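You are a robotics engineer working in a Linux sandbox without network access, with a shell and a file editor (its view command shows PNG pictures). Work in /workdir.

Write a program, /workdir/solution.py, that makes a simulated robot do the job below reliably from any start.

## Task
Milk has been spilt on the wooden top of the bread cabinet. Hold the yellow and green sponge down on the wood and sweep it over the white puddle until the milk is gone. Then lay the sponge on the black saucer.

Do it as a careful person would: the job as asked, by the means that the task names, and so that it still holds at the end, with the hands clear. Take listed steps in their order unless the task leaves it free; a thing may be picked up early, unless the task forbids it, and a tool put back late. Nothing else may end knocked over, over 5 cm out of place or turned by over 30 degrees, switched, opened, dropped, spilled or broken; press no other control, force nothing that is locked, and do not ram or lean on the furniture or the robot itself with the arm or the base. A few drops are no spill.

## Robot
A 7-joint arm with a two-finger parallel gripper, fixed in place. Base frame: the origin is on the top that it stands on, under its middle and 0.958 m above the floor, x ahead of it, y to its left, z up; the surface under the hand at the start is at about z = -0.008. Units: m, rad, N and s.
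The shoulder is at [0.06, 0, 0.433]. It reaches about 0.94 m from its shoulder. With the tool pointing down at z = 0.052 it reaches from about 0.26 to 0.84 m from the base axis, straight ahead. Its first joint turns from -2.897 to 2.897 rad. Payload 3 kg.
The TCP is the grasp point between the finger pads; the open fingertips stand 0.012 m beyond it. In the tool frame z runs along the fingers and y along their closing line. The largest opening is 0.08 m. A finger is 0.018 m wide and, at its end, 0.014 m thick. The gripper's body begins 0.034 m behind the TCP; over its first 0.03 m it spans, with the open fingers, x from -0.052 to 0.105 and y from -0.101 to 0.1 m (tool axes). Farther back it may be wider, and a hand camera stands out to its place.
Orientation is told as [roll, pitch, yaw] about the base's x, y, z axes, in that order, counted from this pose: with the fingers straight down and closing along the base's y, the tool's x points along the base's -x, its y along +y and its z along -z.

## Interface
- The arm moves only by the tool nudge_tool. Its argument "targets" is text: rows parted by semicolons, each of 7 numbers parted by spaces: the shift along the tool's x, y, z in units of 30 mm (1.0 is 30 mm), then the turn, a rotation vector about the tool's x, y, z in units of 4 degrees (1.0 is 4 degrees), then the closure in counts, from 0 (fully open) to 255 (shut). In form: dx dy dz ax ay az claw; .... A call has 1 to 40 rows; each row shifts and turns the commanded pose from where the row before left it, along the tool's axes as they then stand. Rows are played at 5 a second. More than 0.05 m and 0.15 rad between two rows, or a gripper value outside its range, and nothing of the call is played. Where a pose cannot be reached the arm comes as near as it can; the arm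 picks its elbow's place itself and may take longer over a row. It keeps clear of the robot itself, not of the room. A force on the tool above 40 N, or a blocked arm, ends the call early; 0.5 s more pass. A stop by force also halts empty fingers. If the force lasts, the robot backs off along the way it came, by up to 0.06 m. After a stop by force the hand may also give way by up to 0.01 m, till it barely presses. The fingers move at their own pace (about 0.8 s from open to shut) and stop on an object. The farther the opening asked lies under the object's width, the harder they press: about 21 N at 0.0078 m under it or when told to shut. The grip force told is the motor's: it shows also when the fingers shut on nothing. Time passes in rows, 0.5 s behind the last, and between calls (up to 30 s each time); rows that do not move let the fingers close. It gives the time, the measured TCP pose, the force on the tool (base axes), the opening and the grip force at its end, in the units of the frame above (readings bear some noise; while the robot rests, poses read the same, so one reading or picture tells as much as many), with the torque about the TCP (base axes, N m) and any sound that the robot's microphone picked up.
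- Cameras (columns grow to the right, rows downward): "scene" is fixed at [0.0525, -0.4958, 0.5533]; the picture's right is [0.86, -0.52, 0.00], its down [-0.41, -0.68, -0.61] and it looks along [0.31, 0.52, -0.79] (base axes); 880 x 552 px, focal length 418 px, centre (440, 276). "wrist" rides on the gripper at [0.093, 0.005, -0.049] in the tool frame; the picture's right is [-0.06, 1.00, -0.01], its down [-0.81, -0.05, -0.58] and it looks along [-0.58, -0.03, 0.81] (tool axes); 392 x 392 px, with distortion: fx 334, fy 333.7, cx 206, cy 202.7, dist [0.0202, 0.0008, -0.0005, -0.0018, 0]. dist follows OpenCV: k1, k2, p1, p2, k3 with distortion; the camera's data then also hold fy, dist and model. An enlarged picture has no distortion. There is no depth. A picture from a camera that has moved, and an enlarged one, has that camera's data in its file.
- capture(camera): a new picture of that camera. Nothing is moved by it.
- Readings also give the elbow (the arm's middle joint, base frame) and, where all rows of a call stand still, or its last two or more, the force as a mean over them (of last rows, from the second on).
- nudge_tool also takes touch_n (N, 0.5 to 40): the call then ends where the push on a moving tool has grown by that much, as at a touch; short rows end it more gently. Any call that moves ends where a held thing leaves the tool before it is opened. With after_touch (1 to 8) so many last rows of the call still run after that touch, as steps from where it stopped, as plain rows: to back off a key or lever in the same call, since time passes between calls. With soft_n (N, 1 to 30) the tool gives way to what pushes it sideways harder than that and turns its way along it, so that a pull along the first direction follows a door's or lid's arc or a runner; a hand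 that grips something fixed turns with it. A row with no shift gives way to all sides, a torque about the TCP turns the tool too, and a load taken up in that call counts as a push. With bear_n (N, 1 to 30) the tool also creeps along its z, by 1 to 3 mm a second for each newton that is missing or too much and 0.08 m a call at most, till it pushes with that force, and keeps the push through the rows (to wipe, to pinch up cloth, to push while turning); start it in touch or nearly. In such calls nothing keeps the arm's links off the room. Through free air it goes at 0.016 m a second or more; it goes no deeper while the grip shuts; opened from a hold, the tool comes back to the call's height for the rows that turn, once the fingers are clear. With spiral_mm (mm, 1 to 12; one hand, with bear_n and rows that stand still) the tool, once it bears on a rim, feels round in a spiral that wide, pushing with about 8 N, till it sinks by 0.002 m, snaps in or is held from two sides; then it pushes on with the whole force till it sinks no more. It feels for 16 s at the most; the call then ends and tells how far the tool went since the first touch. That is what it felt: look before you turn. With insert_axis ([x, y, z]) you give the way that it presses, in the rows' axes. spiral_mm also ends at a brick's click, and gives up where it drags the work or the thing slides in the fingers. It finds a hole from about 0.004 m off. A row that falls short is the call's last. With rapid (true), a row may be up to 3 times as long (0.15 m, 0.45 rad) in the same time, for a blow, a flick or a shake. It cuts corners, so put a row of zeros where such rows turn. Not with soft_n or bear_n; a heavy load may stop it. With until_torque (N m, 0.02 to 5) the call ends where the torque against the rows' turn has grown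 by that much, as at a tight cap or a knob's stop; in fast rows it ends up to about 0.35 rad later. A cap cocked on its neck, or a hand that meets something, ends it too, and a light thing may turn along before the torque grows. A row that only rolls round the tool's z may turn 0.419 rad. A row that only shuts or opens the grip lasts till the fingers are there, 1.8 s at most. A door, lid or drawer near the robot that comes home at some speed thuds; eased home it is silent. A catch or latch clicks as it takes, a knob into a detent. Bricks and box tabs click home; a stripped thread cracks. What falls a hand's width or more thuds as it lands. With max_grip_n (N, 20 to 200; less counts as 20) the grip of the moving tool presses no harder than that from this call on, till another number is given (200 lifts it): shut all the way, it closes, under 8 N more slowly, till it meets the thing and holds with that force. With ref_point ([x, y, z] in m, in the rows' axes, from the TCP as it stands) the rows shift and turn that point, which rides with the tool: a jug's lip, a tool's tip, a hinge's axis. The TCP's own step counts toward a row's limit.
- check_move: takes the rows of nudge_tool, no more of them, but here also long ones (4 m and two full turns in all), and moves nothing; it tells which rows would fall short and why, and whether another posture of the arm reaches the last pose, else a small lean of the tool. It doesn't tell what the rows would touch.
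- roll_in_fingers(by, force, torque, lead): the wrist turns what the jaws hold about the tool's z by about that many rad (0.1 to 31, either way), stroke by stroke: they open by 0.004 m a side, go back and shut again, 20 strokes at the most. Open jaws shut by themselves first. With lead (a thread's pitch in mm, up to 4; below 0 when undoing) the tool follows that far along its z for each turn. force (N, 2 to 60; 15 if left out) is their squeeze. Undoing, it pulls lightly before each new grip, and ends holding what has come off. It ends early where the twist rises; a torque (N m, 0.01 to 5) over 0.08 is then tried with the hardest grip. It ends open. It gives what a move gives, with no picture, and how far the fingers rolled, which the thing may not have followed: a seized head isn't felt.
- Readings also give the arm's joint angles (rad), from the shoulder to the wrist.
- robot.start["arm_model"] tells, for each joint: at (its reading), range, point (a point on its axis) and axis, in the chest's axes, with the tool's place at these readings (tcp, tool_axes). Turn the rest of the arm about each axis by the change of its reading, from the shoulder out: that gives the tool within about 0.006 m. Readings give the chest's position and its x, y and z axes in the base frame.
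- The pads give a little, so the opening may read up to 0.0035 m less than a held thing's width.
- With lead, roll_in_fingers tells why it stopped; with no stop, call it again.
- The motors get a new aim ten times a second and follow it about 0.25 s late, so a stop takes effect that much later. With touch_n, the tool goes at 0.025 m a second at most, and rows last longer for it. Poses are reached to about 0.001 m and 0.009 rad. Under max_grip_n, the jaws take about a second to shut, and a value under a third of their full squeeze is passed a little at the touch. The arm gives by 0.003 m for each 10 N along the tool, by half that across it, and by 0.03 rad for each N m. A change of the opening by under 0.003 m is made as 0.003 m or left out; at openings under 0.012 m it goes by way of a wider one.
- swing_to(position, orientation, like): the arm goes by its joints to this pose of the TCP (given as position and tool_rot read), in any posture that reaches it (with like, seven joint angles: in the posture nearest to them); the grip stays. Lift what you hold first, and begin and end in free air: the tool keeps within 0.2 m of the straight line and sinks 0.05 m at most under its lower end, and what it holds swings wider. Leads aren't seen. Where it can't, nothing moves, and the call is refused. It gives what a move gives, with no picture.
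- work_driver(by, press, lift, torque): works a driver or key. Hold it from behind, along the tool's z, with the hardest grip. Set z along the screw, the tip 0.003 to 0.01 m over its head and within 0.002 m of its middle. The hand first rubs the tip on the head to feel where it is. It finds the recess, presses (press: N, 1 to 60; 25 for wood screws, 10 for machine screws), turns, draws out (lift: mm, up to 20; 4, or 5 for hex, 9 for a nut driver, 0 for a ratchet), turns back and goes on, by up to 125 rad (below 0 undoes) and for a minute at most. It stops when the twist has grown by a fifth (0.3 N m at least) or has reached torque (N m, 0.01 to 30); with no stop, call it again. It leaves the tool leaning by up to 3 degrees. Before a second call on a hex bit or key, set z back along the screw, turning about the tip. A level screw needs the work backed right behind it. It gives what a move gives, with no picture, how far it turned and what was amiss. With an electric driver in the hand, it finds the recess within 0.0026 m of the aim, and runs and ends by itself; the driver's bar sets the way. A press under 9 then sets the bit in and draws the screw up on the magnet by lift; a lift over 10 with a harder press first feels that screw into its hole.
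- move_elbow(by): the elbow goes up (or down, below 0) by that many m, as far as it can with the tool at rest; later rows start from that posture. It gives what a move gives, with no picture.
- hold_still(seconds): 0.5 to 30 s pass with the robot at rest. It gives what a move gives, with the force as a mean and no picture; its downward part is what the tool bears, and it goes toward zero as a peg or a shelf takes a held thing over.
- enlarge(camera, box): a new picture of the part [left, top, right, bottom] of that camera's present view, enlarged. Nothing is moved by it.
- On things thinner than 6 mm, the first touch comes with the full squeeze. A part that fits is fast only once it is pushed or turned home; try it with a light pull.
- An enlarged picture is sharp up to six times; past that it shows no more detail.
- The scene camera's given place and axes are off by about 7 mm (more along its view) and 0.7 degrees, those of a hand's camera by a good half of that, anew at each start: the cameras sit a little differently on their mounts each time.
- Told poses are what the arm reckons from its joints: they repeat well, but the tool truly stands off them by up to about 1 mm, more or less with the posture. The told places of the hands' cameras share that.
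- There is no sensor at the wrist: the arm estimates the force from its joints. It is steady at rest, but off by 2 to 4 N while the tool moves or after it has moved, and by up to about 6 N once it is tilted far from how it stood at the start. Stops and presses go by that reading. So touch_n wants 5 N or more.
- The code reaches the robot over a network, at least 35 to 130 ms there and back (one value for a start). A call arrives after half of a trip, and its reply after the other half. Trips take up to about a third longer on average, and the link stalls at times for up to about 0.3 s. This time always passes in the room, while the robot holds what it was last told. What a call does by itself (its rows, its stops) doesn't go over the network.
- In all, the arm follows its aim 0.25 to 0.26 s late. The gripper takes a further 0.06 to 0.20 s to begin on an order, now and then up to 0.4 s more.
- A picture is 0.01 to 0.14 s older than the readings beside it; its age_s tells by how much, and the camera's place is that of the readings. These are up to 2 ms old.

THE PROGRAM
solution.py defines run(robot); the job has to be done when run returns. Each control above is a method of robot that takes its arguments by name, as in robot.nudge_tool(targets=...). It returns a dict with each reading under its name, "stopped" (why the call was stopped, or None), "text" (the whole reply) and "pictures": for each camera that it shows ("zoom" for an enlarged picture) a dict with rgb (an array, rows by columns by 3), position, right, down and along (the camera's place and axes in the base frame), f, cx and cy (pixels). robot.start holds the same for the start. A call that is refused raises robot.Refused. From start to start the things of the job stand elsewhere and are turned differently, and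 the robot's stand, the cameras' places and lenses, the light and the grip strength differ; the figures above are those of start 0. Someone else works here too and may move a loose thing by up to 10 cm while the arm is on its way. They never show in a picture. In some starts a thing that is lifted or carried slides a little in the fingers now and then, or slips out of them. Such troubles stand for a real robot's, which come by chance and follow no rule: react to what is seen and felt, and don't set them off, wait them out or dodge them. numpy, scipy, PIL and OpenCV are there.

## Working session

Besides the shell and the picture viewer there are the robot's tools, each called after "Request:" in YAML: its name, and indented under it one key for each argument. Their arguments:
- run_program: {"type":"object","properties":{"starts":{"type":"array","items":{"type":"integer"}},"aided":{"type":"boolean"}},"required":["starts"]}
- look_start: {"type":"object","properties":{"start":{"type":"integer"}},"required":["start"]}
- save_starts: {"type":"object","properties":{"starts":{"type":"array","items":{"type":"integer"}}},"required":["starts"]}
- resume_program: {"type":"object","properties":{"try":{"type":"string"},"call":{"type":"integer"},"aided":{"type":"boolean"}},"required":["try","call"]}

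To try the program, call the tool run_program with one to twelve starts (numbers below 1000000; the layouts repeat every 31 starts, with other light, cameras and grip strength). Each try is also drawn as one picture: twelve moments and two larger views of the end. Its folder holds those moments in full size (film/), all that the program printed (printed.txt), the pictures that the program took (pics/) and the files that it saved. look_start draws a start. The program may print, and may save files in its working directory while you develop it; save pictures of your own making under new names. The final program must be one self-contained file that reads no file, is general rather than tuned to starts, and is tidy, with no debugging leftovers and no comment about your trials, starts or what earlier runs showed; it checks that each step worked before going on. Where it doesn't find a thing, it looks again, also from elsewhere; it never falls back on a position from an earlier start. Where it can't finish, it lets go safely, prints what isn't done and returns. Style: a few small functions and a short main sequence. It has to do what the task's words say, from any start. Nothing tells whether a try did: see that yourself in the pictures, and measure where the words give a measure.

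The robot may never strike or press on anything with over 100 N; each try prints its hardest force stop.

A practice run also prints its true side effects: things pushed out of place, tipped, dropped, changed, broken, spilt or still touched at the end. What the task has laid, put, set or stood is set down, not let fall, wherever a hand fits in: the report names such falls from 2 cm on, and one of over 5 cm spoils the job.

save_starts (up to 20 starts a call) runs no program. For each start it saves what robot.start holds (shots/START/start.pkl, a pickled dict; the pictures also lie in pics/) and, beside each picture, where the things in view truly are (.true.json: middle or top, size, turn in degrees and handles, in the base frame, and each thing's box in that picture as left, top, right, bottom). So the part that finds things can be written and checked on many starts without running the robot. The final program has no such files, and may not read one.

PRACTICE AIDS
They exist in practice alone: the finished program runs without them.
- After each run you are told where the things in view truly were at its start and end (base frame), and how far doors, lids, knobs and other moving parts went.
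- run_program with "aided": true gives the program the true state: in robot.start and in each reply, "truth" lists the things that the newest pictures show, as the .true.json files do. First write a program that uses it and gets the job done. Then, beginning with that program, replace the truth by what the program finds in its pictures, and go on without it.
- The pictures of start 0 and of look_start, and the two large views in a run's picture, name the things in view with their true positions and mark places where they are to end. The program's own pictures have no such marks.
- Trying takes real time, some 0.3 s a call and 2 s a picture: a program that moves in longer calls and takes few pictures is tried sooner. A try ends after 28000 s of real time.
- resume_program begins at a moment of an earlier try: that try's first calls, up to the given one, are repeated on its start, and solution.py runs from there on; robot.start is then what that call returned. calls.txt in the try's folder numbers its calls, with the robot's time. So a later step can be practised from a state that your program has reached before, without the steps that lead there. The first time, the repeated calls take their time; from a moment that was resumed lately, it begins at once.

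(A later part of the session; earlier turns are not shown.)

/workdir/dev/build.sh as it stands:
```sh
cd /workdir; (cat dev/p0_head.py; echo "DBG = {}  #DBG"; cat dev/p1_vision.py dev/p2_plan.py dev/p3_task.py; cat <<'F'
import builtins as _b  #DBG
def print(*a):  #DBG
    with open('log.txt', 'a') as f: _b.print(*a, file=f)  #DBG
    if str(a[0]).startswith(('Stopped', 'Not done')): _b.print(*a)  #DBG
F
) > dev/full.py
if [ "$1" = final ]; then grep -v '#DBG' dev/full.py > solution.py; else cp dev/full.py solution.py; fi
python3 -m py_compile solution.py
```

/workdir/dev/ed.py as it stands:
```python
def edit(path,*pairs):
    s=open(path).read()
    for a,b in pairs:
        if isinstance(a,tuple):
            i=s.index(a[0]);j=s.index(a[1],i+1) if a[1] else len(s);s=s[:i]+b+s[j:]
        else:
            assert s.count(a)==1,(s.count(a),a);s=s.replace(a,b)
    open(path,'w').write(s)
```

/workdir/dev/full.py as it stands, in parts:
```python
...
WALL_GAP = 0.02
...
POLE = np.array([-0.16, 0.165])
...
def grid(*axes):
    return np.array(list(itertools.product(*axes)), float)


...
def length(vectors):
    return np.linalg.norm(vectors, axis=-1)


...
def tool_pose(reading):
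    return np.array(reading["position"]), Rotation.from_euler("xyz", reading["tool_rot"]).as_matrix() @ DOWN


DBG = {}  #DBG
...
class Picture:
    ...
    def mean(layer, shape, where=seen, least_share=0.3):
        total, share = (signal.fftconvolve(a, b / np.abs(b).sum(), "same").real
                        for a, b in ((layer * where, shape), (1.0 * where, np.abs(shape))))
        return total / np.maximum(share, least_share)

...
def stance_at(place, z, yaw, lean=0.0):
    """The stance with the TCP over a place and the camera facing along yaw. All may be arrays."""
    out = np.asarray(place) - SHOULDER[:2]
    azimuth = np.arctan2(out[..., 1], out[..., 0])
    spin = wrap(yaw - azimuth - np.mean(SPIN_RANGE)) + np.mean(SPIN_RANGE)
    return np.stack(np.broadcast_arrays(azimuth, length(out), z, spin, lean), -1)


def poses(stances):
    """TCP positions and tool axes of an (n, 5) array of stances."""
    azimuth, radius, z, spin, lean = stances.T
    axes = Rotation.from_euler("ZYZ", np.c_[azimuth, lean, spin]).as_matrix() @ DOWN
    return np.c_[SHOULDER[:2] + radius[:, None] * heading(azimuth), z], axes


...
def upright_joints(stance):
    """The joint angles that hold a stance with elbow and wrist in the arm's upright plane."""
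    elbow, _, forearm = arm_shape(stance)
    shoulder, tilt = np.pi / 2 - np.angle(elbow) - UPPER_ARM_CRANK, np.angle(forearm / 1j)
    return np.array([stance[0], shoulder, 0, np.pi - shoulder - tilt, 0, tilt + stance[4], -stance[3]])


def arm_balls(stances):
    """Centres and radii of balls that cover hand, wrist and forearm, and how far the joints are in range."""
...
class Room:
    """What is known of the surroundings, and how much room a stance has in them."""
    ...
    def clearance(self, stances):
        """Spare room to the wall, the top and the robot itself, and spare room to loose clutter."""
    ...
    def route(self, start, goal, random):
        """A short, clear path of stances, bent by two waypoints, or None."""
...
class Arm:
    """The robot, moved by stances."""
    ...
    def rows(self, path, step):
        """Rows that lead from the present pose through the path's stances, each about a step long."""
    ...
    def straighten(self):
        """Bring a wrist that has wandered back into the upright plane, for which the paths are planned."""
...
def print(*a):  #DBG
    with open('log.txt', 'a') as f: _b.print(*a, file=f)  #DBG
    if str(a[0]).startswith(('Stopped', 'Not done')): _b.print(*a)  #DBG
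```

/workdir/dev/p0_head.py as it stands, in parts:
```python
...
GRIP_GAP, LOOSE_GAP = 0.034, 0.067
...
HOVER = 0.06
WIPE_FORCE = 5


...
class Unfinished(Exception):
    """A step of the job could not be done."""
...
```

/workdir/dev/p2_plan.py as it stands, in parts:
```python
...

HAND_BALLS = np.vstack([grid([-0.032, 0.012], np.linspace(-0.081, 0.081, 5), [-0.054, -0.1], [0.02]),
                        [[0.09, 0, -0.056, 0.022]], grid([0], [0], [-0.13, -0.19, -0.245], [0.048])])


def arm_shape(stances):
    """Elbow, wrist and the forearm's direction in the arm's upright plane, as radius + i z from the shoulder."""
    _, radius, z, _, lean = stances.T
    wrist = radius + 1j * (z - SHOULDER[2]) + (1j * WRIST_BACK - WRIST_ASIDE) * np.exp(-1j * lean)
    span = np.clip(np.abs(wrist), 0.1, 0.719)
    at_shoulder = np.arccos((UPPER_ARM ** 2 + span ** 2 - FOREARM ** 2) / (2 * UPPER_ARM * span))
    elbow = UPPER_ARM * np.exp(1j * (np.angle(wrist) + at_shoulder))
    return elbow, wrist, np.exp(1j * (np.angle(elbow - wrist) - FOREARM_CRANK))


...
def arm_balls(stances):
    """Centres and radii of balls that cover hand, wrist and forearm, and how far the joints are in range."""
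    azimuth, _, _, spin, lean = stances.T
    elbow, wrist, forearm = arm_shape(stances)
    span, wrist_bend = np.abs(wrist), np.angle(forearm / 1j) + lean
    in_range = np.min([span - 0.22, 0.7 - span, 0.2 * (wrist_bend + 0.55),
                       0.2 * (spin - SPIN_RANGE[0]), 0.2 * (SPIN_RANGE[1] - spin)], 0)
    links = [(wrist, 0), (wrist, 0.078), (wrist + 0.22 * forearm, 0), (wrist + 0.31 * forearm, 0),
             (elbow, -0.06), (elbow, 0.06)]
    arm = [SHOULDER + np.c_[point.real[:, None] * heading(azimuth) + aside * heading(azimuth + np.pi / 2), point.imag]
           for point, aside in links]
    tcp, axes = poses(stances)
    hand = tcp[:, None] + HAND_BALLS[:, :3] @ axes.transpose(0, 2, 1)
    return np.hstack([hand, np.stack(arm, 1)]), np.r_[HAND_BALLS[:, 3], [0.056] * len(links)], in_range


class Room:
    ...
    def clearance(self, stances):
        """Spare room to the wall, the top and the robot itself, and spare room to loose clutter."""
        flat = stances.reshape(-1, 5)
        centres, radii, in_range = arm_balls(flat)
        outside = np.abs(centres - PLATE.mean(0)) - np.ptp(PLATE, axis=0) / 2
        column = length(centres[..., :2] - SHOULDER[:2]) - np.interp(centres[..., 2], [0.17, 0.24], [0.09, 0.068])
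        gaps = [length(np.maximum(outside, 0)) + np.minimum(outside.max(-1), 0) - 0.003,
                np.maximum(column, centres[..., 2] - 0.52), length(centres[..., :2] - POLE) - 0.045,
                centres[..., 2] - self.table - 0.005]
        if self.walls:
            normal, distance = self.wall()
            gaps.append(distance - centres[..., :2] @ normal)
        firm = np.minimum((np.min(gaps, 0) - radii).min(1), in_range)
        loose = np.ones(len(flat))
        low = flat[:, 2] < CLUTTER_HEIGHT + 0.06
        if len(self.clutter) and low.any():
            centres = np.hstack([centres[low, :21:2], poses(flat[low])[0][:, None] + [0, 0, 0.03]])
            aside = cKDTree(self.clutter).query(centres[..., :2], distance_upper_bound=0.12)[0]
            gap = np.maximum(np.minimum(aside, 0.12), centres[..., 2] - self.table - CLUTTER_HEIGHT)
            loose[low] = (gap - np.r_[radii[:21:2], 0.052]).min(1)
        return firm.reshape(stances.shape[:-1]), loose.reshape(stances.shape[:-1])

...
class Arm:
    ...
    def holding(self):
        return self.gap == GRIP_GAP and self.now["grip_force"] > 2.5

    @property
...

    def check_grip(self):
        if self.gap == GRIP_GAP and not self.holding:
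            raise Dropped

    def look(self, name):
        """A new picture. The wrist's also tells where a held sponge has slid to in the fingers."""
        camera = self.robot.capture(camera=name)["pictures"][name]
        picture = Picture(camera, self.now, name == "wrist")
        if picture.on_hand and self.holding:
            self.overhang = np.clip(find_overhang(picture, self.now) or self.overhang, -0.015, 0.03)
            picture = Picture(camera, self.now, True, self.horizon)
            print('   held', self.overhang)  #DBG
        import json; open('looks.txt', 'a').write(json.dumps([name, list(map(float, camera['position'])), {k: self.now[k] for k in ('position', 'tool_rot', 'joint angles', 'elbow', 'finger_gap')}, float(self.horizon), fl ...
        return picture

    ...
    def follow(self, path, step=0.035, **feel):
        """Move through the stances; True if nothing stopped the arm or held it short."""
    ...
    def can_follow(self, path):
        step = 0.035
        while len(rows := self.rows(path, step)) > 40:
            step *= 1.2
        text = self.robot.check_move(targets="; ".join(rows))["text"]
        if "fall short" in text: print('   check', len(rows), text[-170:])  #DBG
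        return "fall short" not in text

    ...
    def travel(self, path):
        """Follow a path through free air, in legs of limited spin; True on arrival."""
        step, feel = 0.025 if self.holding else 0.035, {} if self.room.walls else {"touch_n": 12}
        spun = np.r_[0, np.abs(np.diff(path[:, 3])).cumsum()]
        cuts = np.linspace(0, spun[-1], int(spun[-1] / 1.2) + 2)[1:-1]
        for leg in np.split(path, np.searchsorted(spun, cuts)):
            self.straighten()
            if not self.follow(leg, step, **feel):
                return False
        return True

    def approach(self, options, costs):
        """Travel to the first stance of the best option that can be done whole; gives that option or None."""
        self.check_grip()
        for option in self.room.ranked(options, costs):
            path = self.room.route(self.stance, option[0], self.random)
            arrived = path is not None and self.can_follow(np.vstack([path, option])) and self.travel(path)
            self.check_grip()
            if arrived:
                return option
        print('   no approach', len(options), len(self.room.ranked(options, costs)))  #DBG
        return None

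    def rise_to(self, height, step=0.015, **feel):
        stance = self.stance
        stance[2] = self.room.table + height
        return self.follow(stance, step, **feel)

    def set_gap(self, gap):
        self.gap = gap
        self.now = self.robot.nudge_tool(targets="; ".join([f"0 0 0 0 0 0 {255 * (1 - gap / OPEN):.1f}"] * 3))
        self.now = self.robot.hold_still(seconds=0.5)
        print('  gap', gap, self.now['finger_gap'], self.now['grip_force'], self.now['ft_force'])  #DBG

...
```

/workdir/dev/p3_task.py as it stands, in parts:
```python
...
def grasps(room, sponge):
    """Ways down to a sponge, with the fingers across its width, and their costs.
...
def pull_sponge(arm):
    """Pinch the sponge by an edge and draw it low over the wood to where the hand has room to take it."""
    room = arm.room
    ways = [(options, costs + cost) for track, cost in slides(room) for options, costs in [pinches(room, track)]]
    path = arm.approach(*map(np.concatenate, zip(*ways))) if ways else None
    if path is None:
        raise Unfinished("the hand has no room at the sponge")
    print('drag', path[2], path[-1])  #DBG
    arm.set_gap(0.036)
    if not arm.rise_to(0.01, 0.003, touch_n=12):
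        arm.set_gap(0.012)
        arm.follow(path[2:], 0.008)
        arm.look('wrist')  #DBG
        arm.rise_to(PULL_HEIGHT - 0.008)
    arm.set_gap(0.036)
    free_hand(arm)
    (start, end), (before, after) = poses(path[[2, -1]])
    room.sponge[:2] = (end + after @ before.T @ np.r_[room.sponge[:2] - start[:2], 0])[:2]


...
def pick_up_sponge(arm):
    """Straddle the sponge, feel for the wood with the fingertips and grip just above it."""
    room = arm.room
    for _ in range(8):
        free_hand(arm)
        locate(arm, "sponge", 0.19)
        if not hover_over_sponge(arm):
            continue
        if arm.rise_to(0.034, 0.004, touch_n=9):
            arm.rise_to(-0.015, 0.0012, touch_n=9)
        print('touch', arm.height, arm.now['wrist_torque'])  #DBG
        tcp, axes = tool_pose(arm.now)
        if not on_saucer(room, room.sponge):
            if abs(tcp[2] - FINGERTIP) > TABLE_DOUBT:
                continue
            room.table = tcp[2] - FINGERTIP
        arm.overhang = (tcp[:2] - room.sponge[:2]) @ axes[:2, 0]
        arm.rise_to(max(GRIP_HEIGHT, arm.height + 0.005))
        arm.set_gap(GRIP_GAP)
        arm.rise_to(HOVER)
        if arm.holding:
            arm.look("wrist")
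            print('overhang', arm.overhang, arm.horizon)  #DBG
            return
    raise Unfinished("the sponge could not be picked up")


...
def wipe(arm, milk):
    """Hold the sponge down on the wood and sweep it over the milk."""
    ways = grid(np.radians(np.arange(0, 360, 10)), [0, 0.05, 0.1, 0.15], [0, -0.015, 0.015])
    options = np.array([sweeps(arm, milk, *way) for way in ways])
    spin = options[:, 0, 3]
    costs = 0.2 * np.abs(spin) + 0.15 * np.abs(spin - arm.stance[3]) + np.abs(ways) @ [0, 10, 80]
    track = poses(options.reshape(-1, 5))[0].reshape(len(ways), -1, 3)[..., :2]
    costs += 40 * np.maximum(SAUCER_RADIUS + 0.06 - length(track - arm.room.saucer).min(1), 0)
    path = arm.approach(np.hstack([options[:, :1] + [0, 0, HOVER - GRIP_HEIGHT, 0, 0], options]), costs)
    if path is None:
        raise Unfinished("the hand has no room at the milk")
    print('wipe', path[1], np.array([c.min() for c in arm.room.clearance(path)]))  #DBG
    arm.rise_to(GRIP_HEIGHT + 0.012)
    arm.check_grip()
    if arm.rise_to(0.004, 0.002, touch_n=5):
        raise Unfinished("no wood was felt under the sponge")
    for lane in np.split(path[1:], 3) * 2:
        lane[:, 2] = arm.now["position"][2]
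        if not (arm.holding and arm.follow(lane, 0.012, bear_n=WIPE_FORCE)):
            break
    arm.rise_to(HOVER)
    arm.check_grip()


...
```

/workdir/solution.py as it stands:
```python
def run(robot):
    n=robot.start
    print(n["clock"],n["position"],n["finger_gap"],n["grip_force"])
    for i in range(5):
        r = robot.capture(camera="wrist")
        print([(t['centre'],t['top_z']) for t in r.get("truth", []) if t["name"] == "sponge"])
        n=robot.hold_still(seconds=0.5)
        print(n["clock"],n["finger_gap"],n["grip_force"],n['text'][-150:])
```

View /workdir/dev/t.png

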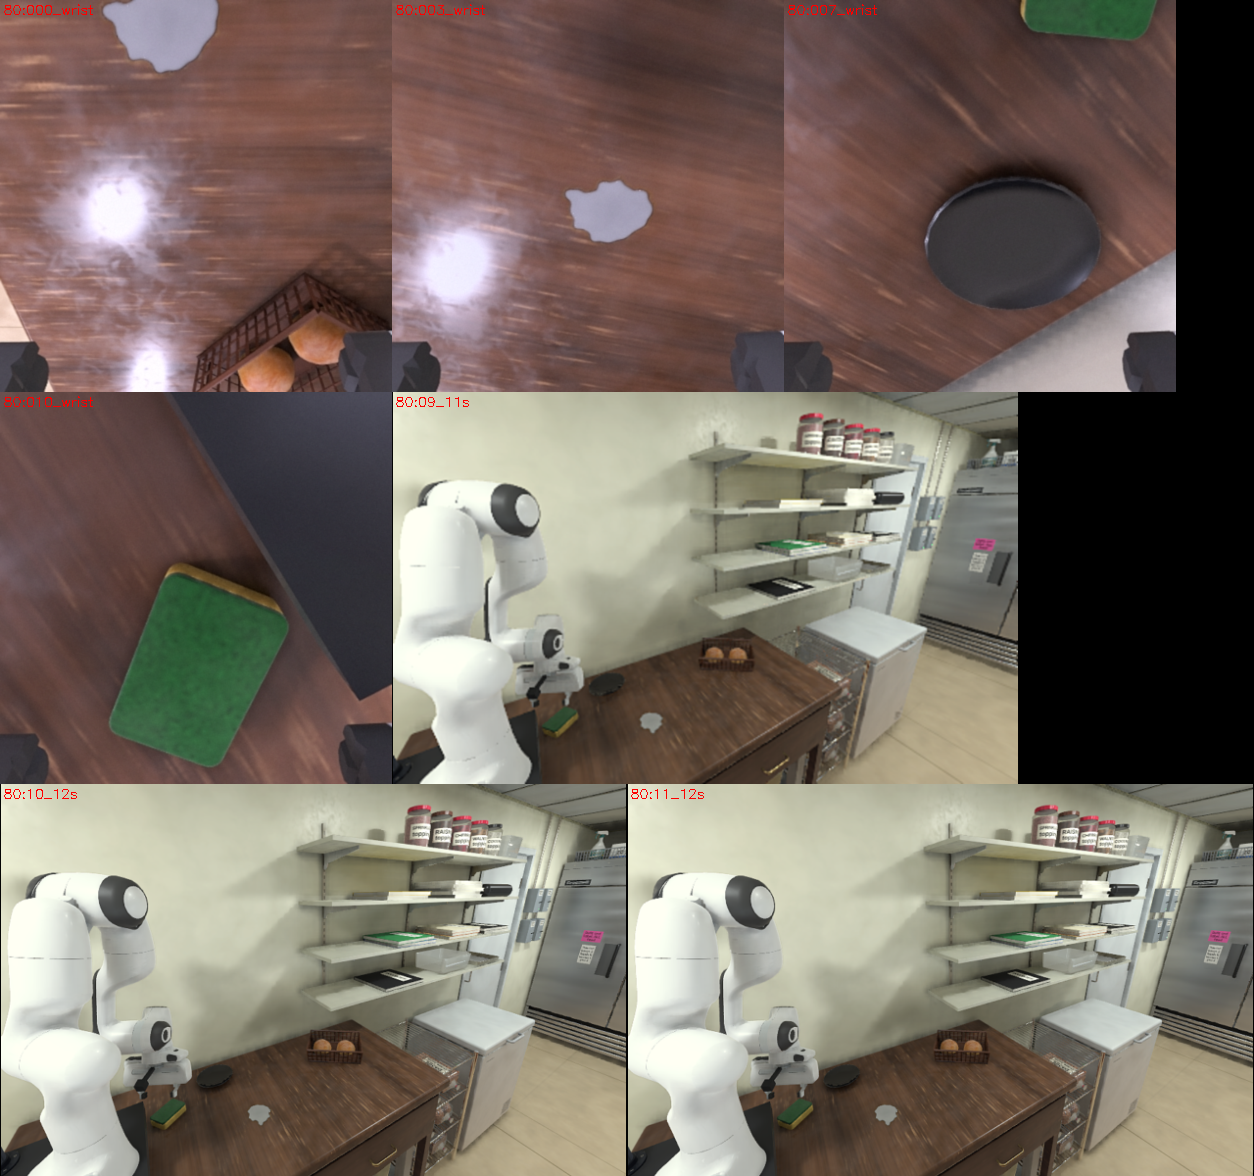

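Request:
resume_program:
  try: "024_start1"
  call: 47
  aided: true

```text
start 1: the program ran to its end; ended at 81 s after 10 calls; force stops 0; side effects: sponge is still touched; picture: runs/025_start1/film.png
truly, at the start (base frame, m): sponge middle [0.231, 0.205, 0.006]; saucer middle [0.361, 0.172, 0.001], turned 168.0 degrees
truly, at the end (base frame, m): sponge middle [0.235, 0.2, 0.04]; saucer middle [0.361, 0.172, 0.001], turned 168.0 degrees
75.1 [0.2441, 0.2058, 0.0499] 0.0583 1.5
[([0.235, 0.2, 0.042], 0.058)]
76.3 0.0371 8.2 0.372, -2.803]
elbow: [0.2219, 0.1892, 0.6439]
chest position: [-0.0, -0.0002, 0.4331]
chest axes: [[1.0, 0.0, 0.0], [0.0, 1.0, 0.0], [0.0, 0.0, 1.0]]
[([0.235, 0.2, 0.04], 0.058)]
77.5 0.0371 7.4 0.372, -2.803]
elbow: [0.2219, 0.1892, 0.6439]
chest position: [-0.0, -0.0002, 0.4331]
chest axes: [[1.0, 0.0, 0.0], [0.0, 1.0, 0.0], [0.0, 0.0, 1.0]]
[([0.235, 0.2, 0.04], 0.058)]
78.7 0.0371 7.7 0.372, -2.805]
elbow: [0.2219, 0.1892, 0.6439]
chest position: [-0.0, -0.0002, 0.4331]
chest axes: [[1.0, 0.0, 0.0], [0.0, 1.0, 0.0], [0.0, 0.0, 1.0]]
[([0.235, 0.2, 0.04], 0.058)]
79.9 0.0371 8.3 0.372, -2.803]
elbow: [0.2219, 0.1892, 0.6439]
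chest position: [-0.0, -0.0002, 0.4331]
chest axes: [[1.0, 0.0, 0.0], [0.0, 1.0, 0.0], [0.0, 0.0, 1.0]]
[([0.235, 0.2, 0.04], 0.058)]
81.1 0.0371 8.3 0.372, -2.803]
elbow: [0.2219, 0.1892, 0.6439]
chest position: [-0.0, -0.0002, 0.4331]
chest axes: [[1.0, 0.0, 0.0], [0.0, 1.0, 0.0], [0.0, 0.0, 1.0]]
```

```bash
cd /workdir && python3 - <<'EOF'
exec(open('dev/data.py').read())
E=[]
for i in sorted(int(x) for x in os.listdir('shots')):
    d=pickle.load(open(f'shots/{i}/start.pkl','rb'));t,a=tool_pose(d);E.append((d['pictures']['wrist']['position']-t)@a)
    if i==80: print(E[-1])
print(np.percentile(E,[0,10,50,90,100],axis=0))
EOF
sh dev/build.sh; cat >> solution.py <<'EOF'
def run(robot):
    np.set_printoptions(precision=3, suppress=True, linewidth=200)
    robot.start['pictures']={c:robot.capture(camera=c)['pictures'][c] for c in ('wrist','scene')}
    arm=Arm(robot);room=arm.room;n=np.array([0.041,0.999]);room.walls=[(1,n,n*0.453,WALL_GAP)]
    def chk(tag,path):
        t=robot.check_move(targets='; '.join(arm.rows(path,0.035)))['text'];_b.print(tag,t[-260:] if 'short' in t else 'ok')
    goal=np.array([0.961,0.271,0.06,2.781,0]);path=room.route(arm.stance,goal,arm.random)
    _b.print(arm.now['joint angles']);_b.print(path[::4])
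    for k in range(2):
        s=arm.stance
        chk('route',path)
        for d in ([0,0,0,1.2,0],[0,0,0,-1.2,0],[0,0,0,0,-0.3],[0,0.04,0,0,0],[0,0,0.06,0,0],[0,0,-0.04,0,0]): chk(d,s+d)
        if not k: arm.now=robot.swing_to(position=arm.now["position"], orientation=arm.now["tool_rot"],like=upright_joints(s).tolist());_b.print(arm.now['joint angles'])
EOF
```

```text
[ 0.089  0.005 -0.048]
[[ 0.084 -0.006 -0.052]
 [ 0.085 -0.004 -0.051]
 [ 0.09   0.001 -0.048]
 [ 0.094  0.006 -0.046]
 [ 0.095  0.007 -0.045]]
```

Request:
resume_program:
  try: "024_start80"
  call: 8

```text
start 80: the program ran to its end; ended at 12 s after 17 calls; force stops 0; side effects: none; picture: runs/026_start80/film.png
truly, at the start (base frame, m): sponge middle [0.206, 0.223, 0.01]; saucer middle [0.392, 0.332, 0.004], turned -93.0 degrees
truly, at the end (base frame, m): sponge middle [0.206, 0.223, 0.01]; saucer middle [0.392, 0.332, 0.004], turned -93.0 degrees
[0.642, 0.225, 0.264, 2.932, -0.286, 0.328, 0.145]
[[0.996 0.243 0.115 0.055 0.325]
 [0.993 0.246 0.11  0.297 0.296]
 [0.99  0.248 0.106 0.54  0.267]
 [0.987 0.251 0.101 0.782 0.239]
 [0.984 0.253 0.097 0.964 0.217]
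 [0.981 0.255 0.092 1.206 0.188]
 [0.978 0.258 0.087 1.448 0.159]
 [0.975 0.26  0.082 1.691 0.13 ]
 [0.973 0.262 0.078 1.872 0.108]
 [0.97  0.264 0.074 2.115 0.08 ]
 [0.966 0.267 0.069 2.357 0.051]
 [0.963 0.269 0.064 2.599 0.022]]
route would fall short: row 3, 4, 5, 6, 7, 8, 9, 10, 11, 12, 13, 14, 15, 16, 17, 18, 19, 20, 21, 22, 23, 24, 25 (row 3: the arm would meet the robot's body; short by 0.002 m and 0.07 rad; another posture of the arm reaches the last pose)
[0, 0, 0, 1.2, 0] ok
[0, 0, 0, -1.2, 0] ok
[0, 0, 0, 0, -0.3] ok
[0, 0.04, 0, 0, 0] ok
[0, 0, 0.06, 0, 0] ok
[0, 0, -0.04, 0, 0] ok
[0.949, 0.213, 0.035, 2.937, -0.045, 0.314, -0.019]
route would fall short: row 3, 4, 5, 6, 7, 8, 9, 10, 11, 12, 13, 14, 15, 16, 17, 18, 19, 20, 21, 22, 23, 24, 25 (row 3: the arm would meet the robot's body; short by 0.002 m and 0.087 rad; another posture of the arm reaches the last pose)
[0, 0, 0, 1.2, 0] ok
[0, 0, 0, -1.2, 0] ok
[0, 0, 0, 0, -0.3] ok
[0, 0.04, 0, 0, 0] ok
[0, 0, 0.06, 0, 0] ok
[0, 0, -0.04, 0, 0] ok
```

```bash
cd /workdir && python3 - <<'EOF'
import sys;sys.path.insert(0,'dev')
from ed import edit
edit('dev/p2_plan.py',
('''        return self.gap == GRIP_GAP and self.now["grip_force"] > 2.5
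''','''        return self.gap == GRIP_GAP and (self.now["grip_force"] > SLACK or self.now["finger_gap"] > GRIP_GAP + 0.004)
'''),
(("    def check_grip(self):","    def look("),
'''    def check_grip(self):
        """Close a slack grip again; the sponge is lost if the fingers then hold nothing."""
        if self.gap == GRIP_GAP and self.now["grip_force"] <= SLACK:
            self.set_gap(GRIP_GAP)
            print('regrip')  #DBG
            if not self.holding:
                raise Dropped

'''),
("            if not self.follow(leg, step, **feel):","            if not (self.can_follow(leg) and self.follow(leg, step, **feel)):"),
("self.can_follow(np.vstack([path, option])) and self.travel(path)","self.travel(path) and (len(option) == 1 or self.can_follow(option))"))
edit('dev/p0_head.py',("WIPE_FORCE = 5\n","WIPE_FORCE, SLACK = 5, 2.5\n"))
edit('dev/p3_task.py',
(("        if arm.holding:\n            arm.look(\"wrist\")","    raise Unfinished(\"the sponge could not"),
'''        arm.check_grip()
        arm.look("wrist")
        print('overhang', arm.overhang, arm.horizon)  #DBG
        return
'''),
(("        arm.set_gap(0.012)","    arm.set_gap(0.036)\n    free"),
'''        arm.set_gap(0.008)
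        path[:, 2] = arm.now["position"][2] + 0.02
        arm.follow(path[2:], 0.01)
        arm.look('wrist')  #DBG
        arm.rise_to(arm.height - 0.008)
'''))
EOF
sh dev/build.sh; cat >> solution.py <<'EOF'
def run(robot):
    np.set_printoptions(precision=3, suppress=True, linewidth=200)
    robot.start['pictures']={c:robot.capture(camera=c)['pictures'][c] for c in ('wrist','scene')}
    arm=Arm(robot);room=arm.room;n=np.array([0.041,0.999]);room.walls=[(1,n,n*0.453,WALL_GAP)]
    room.saucer=np.array([0.388,0.322]);room.sponge=np.array([0.21,0.219,0.6,0.06])
    _b.print(arm.approach(*grasps(room,room.sponge)))
    _b.print(open('log.txt').read())
EOF
```

```text
(no output)
```

Request:
resume_program:
  try: "024_start80"
  call: 8

```text
start 80: the program ran to its end; ended at 11 s after 9 calls; force stops 0; side effects: none; picture: runs/027_start80/film.png
truly, at the start (base frame, m): sponge middle [0.206, 0.223, 0.01]; saucer middle [0.392, 0.332, 0.004], turned -93.0 degrees
truly, at the end (base frame, m): sponge middle [0.206, 0.223, 0.01]; saucer middle [0.392, 0.332, 0.004], turned -93.0 degrees
None
   route [0.996 0.243 0.115 0.055 0.325] [0.962 0.271 0.06  2.779 0.   ] firm 0.025 0.014 0.014 loose 1.000 True
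   straighten t10 [ 0.996  0.213  0.     2.938  0.     0.315 -0.055] [0.965, 0.215, 0.021, 2.937, -0.035, 0.314, -0.03] None
   check 8 's body; short by 0.001 m and 0.07 rad; no clear posture reaches the last pose from here; it does with the tool turned by [-0.087, 0.244, -0.035] rad about the base axes)
   route [0.994 0.244 0.115 0.055 0.324] [0.955 0.277 0.06  2.787 0.   ] firm 0.025 0.020 0.020 loose 1.000 True
   check 9 s body; short by 0.001 m and 0.052 rad; no clear posture reaches the last pose from here; it does with the tool turned by [-0.105, 0.244, -0.035] rad about the base axes)
   route [0.994 0.244 0.115 0.055 0.324] [0.961 0.271 0.06  2.701 0.   ] firm 0.025 0.018 0.018 loose 1.000 True
   check 8 t's body; short by 0.002 m and 0.07 rad; no clear posture reaches the last pose from here; it does with the tool turned by [-0.07, 0.244, -0.035] rad about the base axes)
   route [0.994 0.244 0.115 0.055 0.324] [0.962 0.271 0.06  2.779 0.06 ] firm 0.025 0.018 0.018 loose 1.000 True
   check 8 's body; short by 0.002 m and 0.07 rad; no clear posture reaches the last pose from here; it does with the tool turned by [-0.087, 0.244, -0.035] rad about the base axes)
   route [0.994 0.244 0.115 0.055 0.324] [0.962 0.271 0.06  2.779 0.12 ] firm 0.025 0.021 0.021 loose 1.000 True
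   check 8 bot's body; short by 0.001 m and 0.07 rad; no clear posture reaches the last pose from here; it does with the tool turned by [-0.227, 0.122, 0.0] rad about the base axes)
   route [0.994 0.244 0.115 0.055 0.324] [0.97  0.265 0.06  2.771 0.   ] firm 0.025 0.009 0.009 loose 1.000 True
   check 9 's body; short by 0.002 m and 0.07 rad; no clear posture reaches the last pose from here; it does with the tool turned by [-0.105, 0.244, -0.035] rad about the base axes)
   no approach 54 6
```

```bash
cd /workdir && cat > dev/probe_head.py <<'EOF'
import re
def setup(robot):
    np.set_printoptions(precision=3, suppress=True, linewidth=200)
    robot.start['pictures']={c:robot.capture(camera=c)['pictures'][c] for c in ('wrist','scene')}
    return Arm(robot)
def lowest(arm,place,yaw,lean):
    top=stance_at(place,0.17,yaw,lean)
    mid=(top+arm.stance)/2;mid[1]=0.3;mid[2]=0.18
    path=np.vstack([np.linspace(arm.stance,mid,5),np.linspace(mid,top,5)[1:],top-grid([0],[0],np.arange(1,32)*0.005,[0],[0])])
    tcp,axes=poses(path);tcp[0],axes[0]=tool_pose(arm.now)
    shifts = np.einsum("ni,nij->nj", np.diff(tcp, axis=0), axes[:-1]) / 0.03
    turns = Rotation.from_matrix(axes[:-1].transpose(0, 2, 1) @ axes[1:]).as_rotvec(degrees=True) / 4
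    t=arm.robot.check_move(targets='; '.join(' '.join('%.4f'%v for v in (*r,0)) for r in np.c_[shifts,turns]))['text']
    firm=arm.room.clearance(path)[0][8:];mine=path[8:][firm>0][:,2].min() if (firm>0).any() else 9
    m=re.search(r'\(row (\d+): ([^;]*)',t)
    if not m: return '  - /%3.0f '%(mine*1000)
    k=int(m[1])
    return '%3.0f%s/%3.0f '%(path[k,2]*1000 if k>8 else 999,'b' if 'body' in m[2] else '?',mine*1000)
EOF
sh dev/build.sh; cat dev/probe_head.py >> solution.py; cat >> solution.py <<'EOF'
def run(robot):
    arm=setup(robot)
    arm.follow(np.array([0.5,0.3,0.2,0.5,0.1]));arm.straighten()
    ys=np.arange(-0.24,0.33,0.04)
    _b.print('y     ',''.join('%8.2f '%y for y in ys))
    for yaw in (np.pi/2,0):
        _b.print('yaw',yaw)
        for x in (0.2,0.23,0.25,0.27,0.29):
            _b.print('x %.2f'%x,''.join(lowest(arm,[x,y],yaw,0.1) for y in ys))
EOF
```

```text
(no output)
```

Request:
resume_program:
  try: "024_start80"
  call: 8

```text
start 80: the program ran to its end; ended at 31 s after 153 calls; force stops 0; side effects: none; picture: runs/028_start80/film.png
truly, at the start (base frame, m): sponge middle [0.206, 0.223, 0.01]; saucer middle [0.392, 0.332, 0.004], turned -93.0 degrees
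truly, at the end (base frame, m): sponge middle [0.206, 0.223, 0.01]; saucer middle [0.392, 0.332, 0.004], turned -93.0 degrees
y         -0.24    -0.20    -0.16    -0.12    -0.08    -0.04     0.00     0.04     0.08     0.12     0.16     0.20     0.24     0.28     0.32 
yaw 1.5707963267948966
x 0.20   - / 15   - / 15 999?/9000 999?/9000 999?/9000 999?/9000 999?/9000 999b/9000 999b/9000 999b/9000 999b/9000 110b/ 65   - / 45   - / 15   - / 15 
x 0.23   - / 15   - / 15   - / 60 999?/9000 999?/9000 999?/9000 999?/9000 999?/9000 999b/9000 999b/9000 999b/ 65  60b/ 65   - / 15   - / 15   - / 15 
x 0.25   - / 15   - / 15   - / 15 999?/ 15 999?/ 15 999?/ 15 999?/9000 999b/ 15 999b/ 15 999b/ 15   - / 15   - / 15   - / 15   - / 15   - / 15 
x 0.27   - / 15   - / 15   - / 15   - / 15 999?/ 15 999?/ 15 999?/ 15 999?/ 15 999?/ 15   - / 15   - / 15   - / 15   - / 15   - / 15   - / 15 
x 0.29   - / 15   - / 15   - / 15   - / 15   - / 15   - / 15   - / 15   - / 15   - / 15   - / 15   - / 15   - / 15   - / 15   - / 15   - / 15 
yaw 0
x 0.20   - / 15   - / 15 999?/ 15 999?/9000 999?/9000 999?/9000 999?/9000 999b/9000 999b/9000 999b/9000 999b/9000  45b/ 65   - / 15   - / 15   - / 15 
x 0.23   - / 15   - / 15   - / 15 999?/9000 999?/9000 999?/9000 999?/9000 999?/9000 999b/9000 999b/9000 999b/ 65  45b/ 65   - / 15   - / 15   - / 15 
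x 0.25   - / 15   - / 15   - / 15 999?/ 55 999?/9000 999?/9000 999?/9000 999b/9000 999b/9000 999b/ 55  25b/ 55  25b/ 55   - / 15   - / 15   - / 15 
x 0.27   - / 15   - / 15   - / 15   - / 15 999?/ 15 999?/ 15 999?/ 15 999?/ 15 999?/ 15   - / 15   - / 15   - / 15   - / 15   - / 15   - / 15 
x 0.29   - / 15   - / 15   - / 15   - / 15   - / 15   - / 15   - / 15   - / 15   - / 15   - / 15   - / 15   - / 15   - / 15   - / 15   - / 15
```

```bash
cd /workdir && sh dev/build.sh; cat dev/probe_head.py >> solution.py; cat >> solution.py <<'EOF'
def run(robot):
    arm=setup(robot)
    arm.follow(np.array([0.9,0.3,0.2,0.5,0.2]));arm.straighten()
    ys=np.arange(0.14,0.33,0.02)
    _b.print('y     ',''.join('%8.2f '%y for y in ys))
    for yaw in (np.pi/2,0.8,2.4,0):
        _b.print('yaw',yaw)
        for x in (0.06,0.12,0.16,0.18,0.2,0.22,0.24):
            _b.print('x %.2f'%x,''.join(lowest(arm,[x,y],yaw,0.3) if np.hypot(x-0.06,y)>0.215 else ' '*9 for y in ys))
EOF
```

```text
(no output)
```

Request:
resume_program:
  try: "024_start80"
  call: 8

```text
start 80: the program ran to its end; ended at 41 s after 219 calls; force stops 0; side effects: none; picture: runs/029_start80/film.png
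truly, at the start (base frame, m): sponge middle [0.206, 0.223, 0.01]; saucer middle [0.392, 0.332, 0.004], turned -93.0 degrees
truly, at the end (base frame, m): sponge middle [0.206, 0.223, 0.01]; saucer middle [0.392, 0.332, 0.004], turned -93.0 degrees
  - / 35   - / 15   - / 15 
x 0.18                   105b/ 70 105b/ 65 105b/ 60   - / 15   - / 15   - / 15   - / 15   - / 15 
x 0.20                   105b/ 60 105b/ 55 100b/ 55   - / 15   - / 15   - / 15   - / 15   - / 15 
x 0.22           50b/ 65  55b/ 60  50b/ 55  45b/ 50   - / 15   - / 15   - / 15   - / 15   - / 15 
x 0.24   - / 15   - / 15   - / 15   - / 15   - / 15   - / 15   - / 15   - / 15   - / 15   - / 15 
yaw 0.8
x 0.06                                     105b/ 65 105b/ 60  95b/ 55  30b/ 30   - / 15   - / 15 
x 0.12                                     105b/ 65 105b/ 65  30b/ 50   - / 30   - / 15   - / 15 
x 0.16                             65b/ 65  25b/ 55  25b/ 50  25b/ 50   - / 30   - / 15   - / 15 
x 0.18                   115b/ 70  25b/ 50  25b/ 50  25b/ 50  25b/ 50   - / 30   - / 15   - / 15 
x 0.20                    25b/ 45  25b/ 45  25b/ 50  25b/ 50  25b/ 50   - / 30   - / 15   - / 15 
x 0.22            - / 50   - / 15   - / 15   - / 30   - / 30   - / 30   - / 15   - / 15   - / 15 
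x 0.24   - / 15   - / 15   - / 15   - / 15   - / 15   - / 15   - / 15   - / 15   - / 15   - / 15 
yaw 2.4
x 0.06                                     105b/ 65 105b/ 60  95b/ 55  40b/ 40   - / 15   - / 15 
x 0.12                                     100b/ 65 100b/ 60  95b/ 50  35b/ 40   - / 15   - / 15 
x 0.16                            100b/ 65 100b/ 60 100b/ 60  95b/ 50  35b/ 40   - / 15   - / 15 
x 0.18                   100b/ 65 100b/ 65 100b/ 55 100b/ 50  95b/ 50  35b/ 40   - / 15   - / 15 
x 0.20                    45b/ 55  45b/ 60  45b/ 50  45b/ 50  40b/ 40  30b/ 15   - / 15   - / 15 
x 0.22            - / 45   - / 50   - / 50   - / 50   - / 50   - / 15   - / 15   - / 15   - / 15 
x 0.24   - / 15   - / 15   - / 15   - / 15   - / 15   - / 15   - / 15   - / 15   - / 15   - / 15 
yaw 0
x 0.06                                     105b/ 60 100b/ 60  95b/ 50  40b/ 50   - / 15   - / 15 
x 0.12                                     100b/ 60 100b/ 60 100b/ 50  45b/ 50  30b/ 15   - / 15 
x 0.16                             55b/ 70  55b/ 60  45b/ 60  45b/ 50  35b/ 45   - / 15   - / 15 
x 0.18                    40b/ 60  35b/ 60   - / 15   - / 15   - / 15   - / 15   - / 15   - / 15 
x 0.20                    40b/ 60  35b/ 60   - / 15   - / 15   - / 15   - / 15   - / 15   - / 15 
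x 0.22           35b/ 55  35b/ 55  35b/ 55   - / 15   - / 15   - / 15   - / 15   - / 15   - / 15 
x 0.24   - / 40   - / 45  15b/ 45   - / 50   - / 15   - / 15   - / 15   - / 15   - / 15   - / 15
```

```bash
cd /workdir && sh dev/build.sh; cat dev/probe_head.py >> solution.py; cat >> solution.py <<'EOF'
def run(robot):
    import pickle
    arm=setup(robot);rng=np.random.default_rng(0);D=[]
    for az in (1.5,0.8,0,-0.8,-1.6):
        arm.travel(np.linspace(arm.stance,[az,0.29,0.2,0.6,0.15],10));arm.straighten();n=0
        while n<70:
            top=np.array([az+rng.uniform(-0.5,0.5),rng.uniform(0.17,0.3),0.17,rng.uniform(-1.5,2.9),rng.uniform(0.1,0.7)])
            mid=(top+arm.stance)/2;mid[1]=0.29;mid[2]=0.18
            path=np.vstack([np.linspace(arm.stance,mid,5),np.linspace(mid,top,5)[1:],top-grid([0],[0],np.arange(1,30)*0.005,[0],[0])])
            if arm.room.clearance(path[:9])[0].min()<0.002: continue
            n+=1
            tcp,axes=poses(path);tcp[0],axes[0]=tool_pose(arm.now)
            shifts = np.einsum("ni,nij->nj", np.diff(tcp, axis=0), axes[:-1]) / 0.03
            turns = Rotation.from_matrix(axes[:-1].transpose(0, 2, 1) @ axes[1:]).as_rotvec(degrees=True) / 4
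            t=robot.check_move(targets='; '.join(' '.join('%.4f'%v for v in (*r,0)) for r in np.c_[shifts,turns]))['text']
            m=re.search(r'\(row (\d+): ([^;]*)',t)
            D.append((path,int(m[1]) if m else None,m[2] if m else None))
    pickle.dump(D,open('probe.pkl','wb'))
EOF
```

```text
(no output)
```

Request:
resume_program:
  try: "024_start80"
  call: 5

```text
start 80: the program ran to its end; ended at 107 s after 363 calls; force stops 0; side effects: none; picture: runs/030_start80/film.png
truly, at the start (base frame, m): sponge middle [0.206, 0.223, 0.01]; saucer middle [0.392, 0.332, 0.004], turned -93.0 degrees
truly, at the end (base frame, m): sponge middle [0.206, 0.223, 0.01]; saucer middle [0.392, 0.332, 0.004], turned -93.0 degrees
```

```bash
cd /workdir && cat > dev/fitbox.py <<'EOF'
import pickle,collections,glob
exec(open('dev/full.py').read().split('import builtins')[0])
np.set_printoptions(precision=3,suppress=True,linewidth=200)
D=pickle.load(open(glob.glob('runs/030*/probe.pkl')[0],'rb'))
print(collections.Counter((w,k is not None and k>8) for p,k,w in D))
free=np.vstack([p[:k] if k else p for p,k,w in D]);hit=np.array([p[k] for p,k,w in D if k and 'body' in w])
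other=np.array([p[k] for p,k,w in D if k and 'body' not in w])
room=Room();room.table=-0.2
fh=room.clearance(hit)[0];ff=room.clearance(free)[0]
print('hits',len(hit),'missed by model',(fh>0).sum(),'free',len(free),'wrongly barred',(ff<0).sum())
if len(other): print('other',np.c_[other,room.clearance(other)[0]])
def gap(C,R,box):
    o=np.abs(C-box.mean(0))-np.ptp(box,axis=0)/2
    return (length(np.maximum(o,0))+np.minimum(o.max(-1),0)-0.003-R).min(1)
Ch,R,_=arm_balls(hit[fh>0]);Cf,_,_=arm_balls(free[ff>0])
res=[]
for x0,x1,y0,y1,z1 in itertools.product([-0.2,-0.1,-0.05,0],[0.09,0.1,0.11,0.12,0.13],[-0.13,-0.11,-0.09,-0.07,0,0.1],[0.18,0.19,0.2,0.21,0.22],[0.135,0.14,0.145,0.15,0.16]):
    b=np.array([[x0,y0,0.1],[x1,y1,z1]]);m=(gap(Ch,R,b)>0).sum()
    if m<0.35*len(Ch): res.append((m*15+(gap(Cf[::2],R,b)<0).sum()*2,m,b.ravel()))
res.sort(key=lambda r:r[0])
for r in res[:12]: print(r)
b=res[0][2].reshape(2,3);g=gap(Ch,R,b);print(np.c_[hit[fh>0],fh[fh>0],g][g>0])
EOF
time python3 dev/fitbox.py
```

```text
Counter({(None, False): 280, ("the arm would meet the robot's body", True): 70})
hits 70 missed by model 54 free 12401 wrongly barred 86
(np.int64(531), np.int64(15), array([-0.2 , -0.09,  0.1 ,  0.12,  0.21,  0.16]))
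(np.int64(531), np.int64(15), array([-0.2 , -0.07,  0.1 ,  0.12,  0.21,  0.16]))
(np.int64(531), np.int64(15), array([-0.2 ,  0.  ,  0.1 ,  0.12,  0.21,  0.16]))
(np.int64(531), np.int64(15), array([-0.2 ,  0.1 ,  0.1 ,  0.12,  0.21,  0.16]))
(np.int64(531), np.int64(15), array([-0.1 , -0.09,  0.1 ,  0.12,  0.21,  0.16]))
(np.int64(531), np.int64(15), array([-0.1 , -0.07,  0.1 ,  0.12,  0.21,  0.16]))
(np.int64(531), np.int64(15), array([-0.1 ,  0.  ,  0.1 ,  0.12,  0.21,  0.16]))
(np.int64(531), np.int64(15), array([-0.1 ,  0.1 ,  0.1 ,  0.12,  0.21,  0.16]))
(np.int64(536), np.int64(18), array([-0.2 , -0.09,  0.1 ,  0.11,  0.21,  0.16]))
(np.int64(536), np.int64(18), array([-0.2 , -0.07,  0.1 ,  0.11,  0.21,  0.16]))
(np.int64(536), np.int64(18), array([-0.2 ,  0.  ,  0.1 ,  0.11,  0.21,  0.16]))
(np.int64(536), np.int64(18), array([-0.2 ,  0.1 ,  0.1 ,  0.11,  0.21,  0.16]))
[[ 1.299  0.257  0.085 -0.622  0.665  0.039  0.008]
 [ 1.365  0.184  0.14   1.268  0.656  0.032  0.   ]
 [ 1.266  0.24   0.095  0.448  0.659  0.037  0.014]
 [ 1.173  0.246  0.035  2.717  0.53   0.001  0.011]
 [ 1.258  0.19   0.14   1.631  0.606  0.027  0.004]
 [ 0.937  0.258  0.05   0.956  0.332  0.002  0.003]
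 [ 1.017  0.233  0.11   2.898  0.566  0.048  0.014]
 [ 1.008  0.2    0.13  -0.867  0.549  0.027  0.023]
 [ 1.122  0.193  0.135  2.247  0.633  0.037  0.002]
 [ 1.031  0.244  0.04   2.804  0.352  0.003  0.013]
 [ 1.148  0.204  0.125 -0.412  0.564  0.035  0.001]
 [ 0.877  0.237  0.04   0.774  0.633  0.004  0.017]
 [-0.769  0.188  0.085  1.855  0.567  0.037  0.028]
 [-2.005  0.215  0.035 -0.679  0.547  0.001  0.037]
 [-1.186  0.173  0.085 -1.341  0.686  0.037  0.027]]
real	0m3.857s
user	0m3.867s
sys	0m0.109s
```

```bash
cd /workdir && python3 - <<'EOF'
import sys;sys.path.insert(0,'dev')
from ed import edit
edit('dev/p2_plan.py',
(("HAND_BALLS = ","def arm_shape"),
'''HAND_BALLS = np.vstack([grid([-0.032, 0.012], np.linspace(-0.081, 0.081, 5), [-0.054, -0.1], [0.02]),
                        [[0.09, 0, -0.056, 0.022]], grid([0], [0], [-0.13, -0.19, -0.245], [0.048])])
FINGER_BALLS = grid([0], [-0.045, 0, 0.045], [-0.007], [0.022])


'''),
('''    hand = tcp[:, None] + HAND_BALLS[:, :3] @ axes.transpose(0, 2, 1)
    return np.hstack([hand, np.stack(arm, 1)]), np.r_[HAND_BALLS[:, 3], [0.056] * len(links)], in_range
''','''    hand, fingers = (tcp[:, None] + balls[:, :3] @ axes.transpose(0, 2, 1) for balls in (HAND_BALLS, FINGER_BALLS))
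    radii = np.r_[HAND_BALLS[:, 3], [0.056] * len(links), FINGER_BALLS[:, 3]]
    return np.hstack([hand, np.stack(arm, 1), fingers]), radii, in_range
'''),
("cover hand, wrist and forearm, and","cover hand, arm and fingers, and"),
('''                np.maximum(column, centres[..., 2] - 0.52), length(centres[..., :2] - POLE) - 0.045,
                centres[..., 2] - self.table - 0.005]
''','''                np.maximum(column, centres[..., 2] - 0.52), length(centres[..., :2] - POLE) - 0.045, over_wood]
'''),
('''        gaps = [length(np.max''','''        over_wood = centres[..., 2] - self.table - 0.005
        over_wood[:, -len(FINGER_BALLS):] = np.inf
        gaps = [length(np.max'''))
edit('dev/fitbox.py',("[0.135,0.14,0.145,0.15,0.16]","[0.14,0.145,0.15,0.155,0.16,0.165]"),("[-0.2,-0.1,-0.05,0],[0.09,0.1,0.11,0.12,0.13],[-0.13,-0.11,-0.09,-0.07,0,0.1]","[-0.2,0],[0.09,0.1,0.11,0.115,0.12,0.13,0.145],[-0.13,-0.11,-0.09]"))
EOF
sh dev/build.sh; python3 dev/fitbox.py
```

```text
Counter({(None, False): 280, ("the arm would meet the robot's body", True): 70})
hits 70 missed by model 7 free 12401 wrongly barred 181
(np.int64(756), np.int64(2), array([-0.2  , -0.13 ,  0.1  ,  0.145,  0.21 ,  0.14 ]))
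(np.int64(774), np.int64(2), array([-0.2 , -0.13,  0.1 ,  0.13,  0.22,  0.14]))
(np.int64(842), np.int64(2), array([-0.2  , -0.13 ,  0.1  ,  0.13 ,  0.22 ,  0.145]))
(np.int64(842), np.int64(2), array([-0.2  , -0.13 ,  0.1  ,  0.145,  0.21 ,  0.145]))
(np.int64(873), np.int64(1), array([ 0.   , -0.09 ,  0.1  ,  0.145,  0.22 ,  0.14 ]))
(np.int64(881), np.int64(1), array([ 0.   , -0.11 ,  0.1  ,  0.145,  0.22 ,  0.14 ]))
(np.int64(899), np.int64(1), array([-0.2  , -0.09 ,  0.1  ,  0.145,  0.22 ,  0.14 ]))
(np.int64(913), np.int64(1), array([-0.2  , -0.11 ,  0.1  ,  0.145,  0.22 ,  0.14 ]))
(np.int64(913), np.int64(1), array([ 0.   , -0.13 ,  0.1  ,  0.145,  0.22 ,  0.14 ]))
(np.int64(920), np.int64(2), array([-0.2 , -0.13,  0.1 ,  0.13,  0.22,  0.15]))
(np.int64(924), np.int64(2), array([-0.2  , -0.13 ,  0.1  ,  0.145,  0.21 ,  0.15 ]))
(np.int64(945), np.int64(1), array([ 0.   , -0.09 ,  0.1  ,  0.145,  0.22 ,  0.145]))
[[1.173 0.246 0.035 2.717 0.53  0.001 0.001]
 [1.031 0.244 0.04  2.804 0.352 0.003 0.003]]
```

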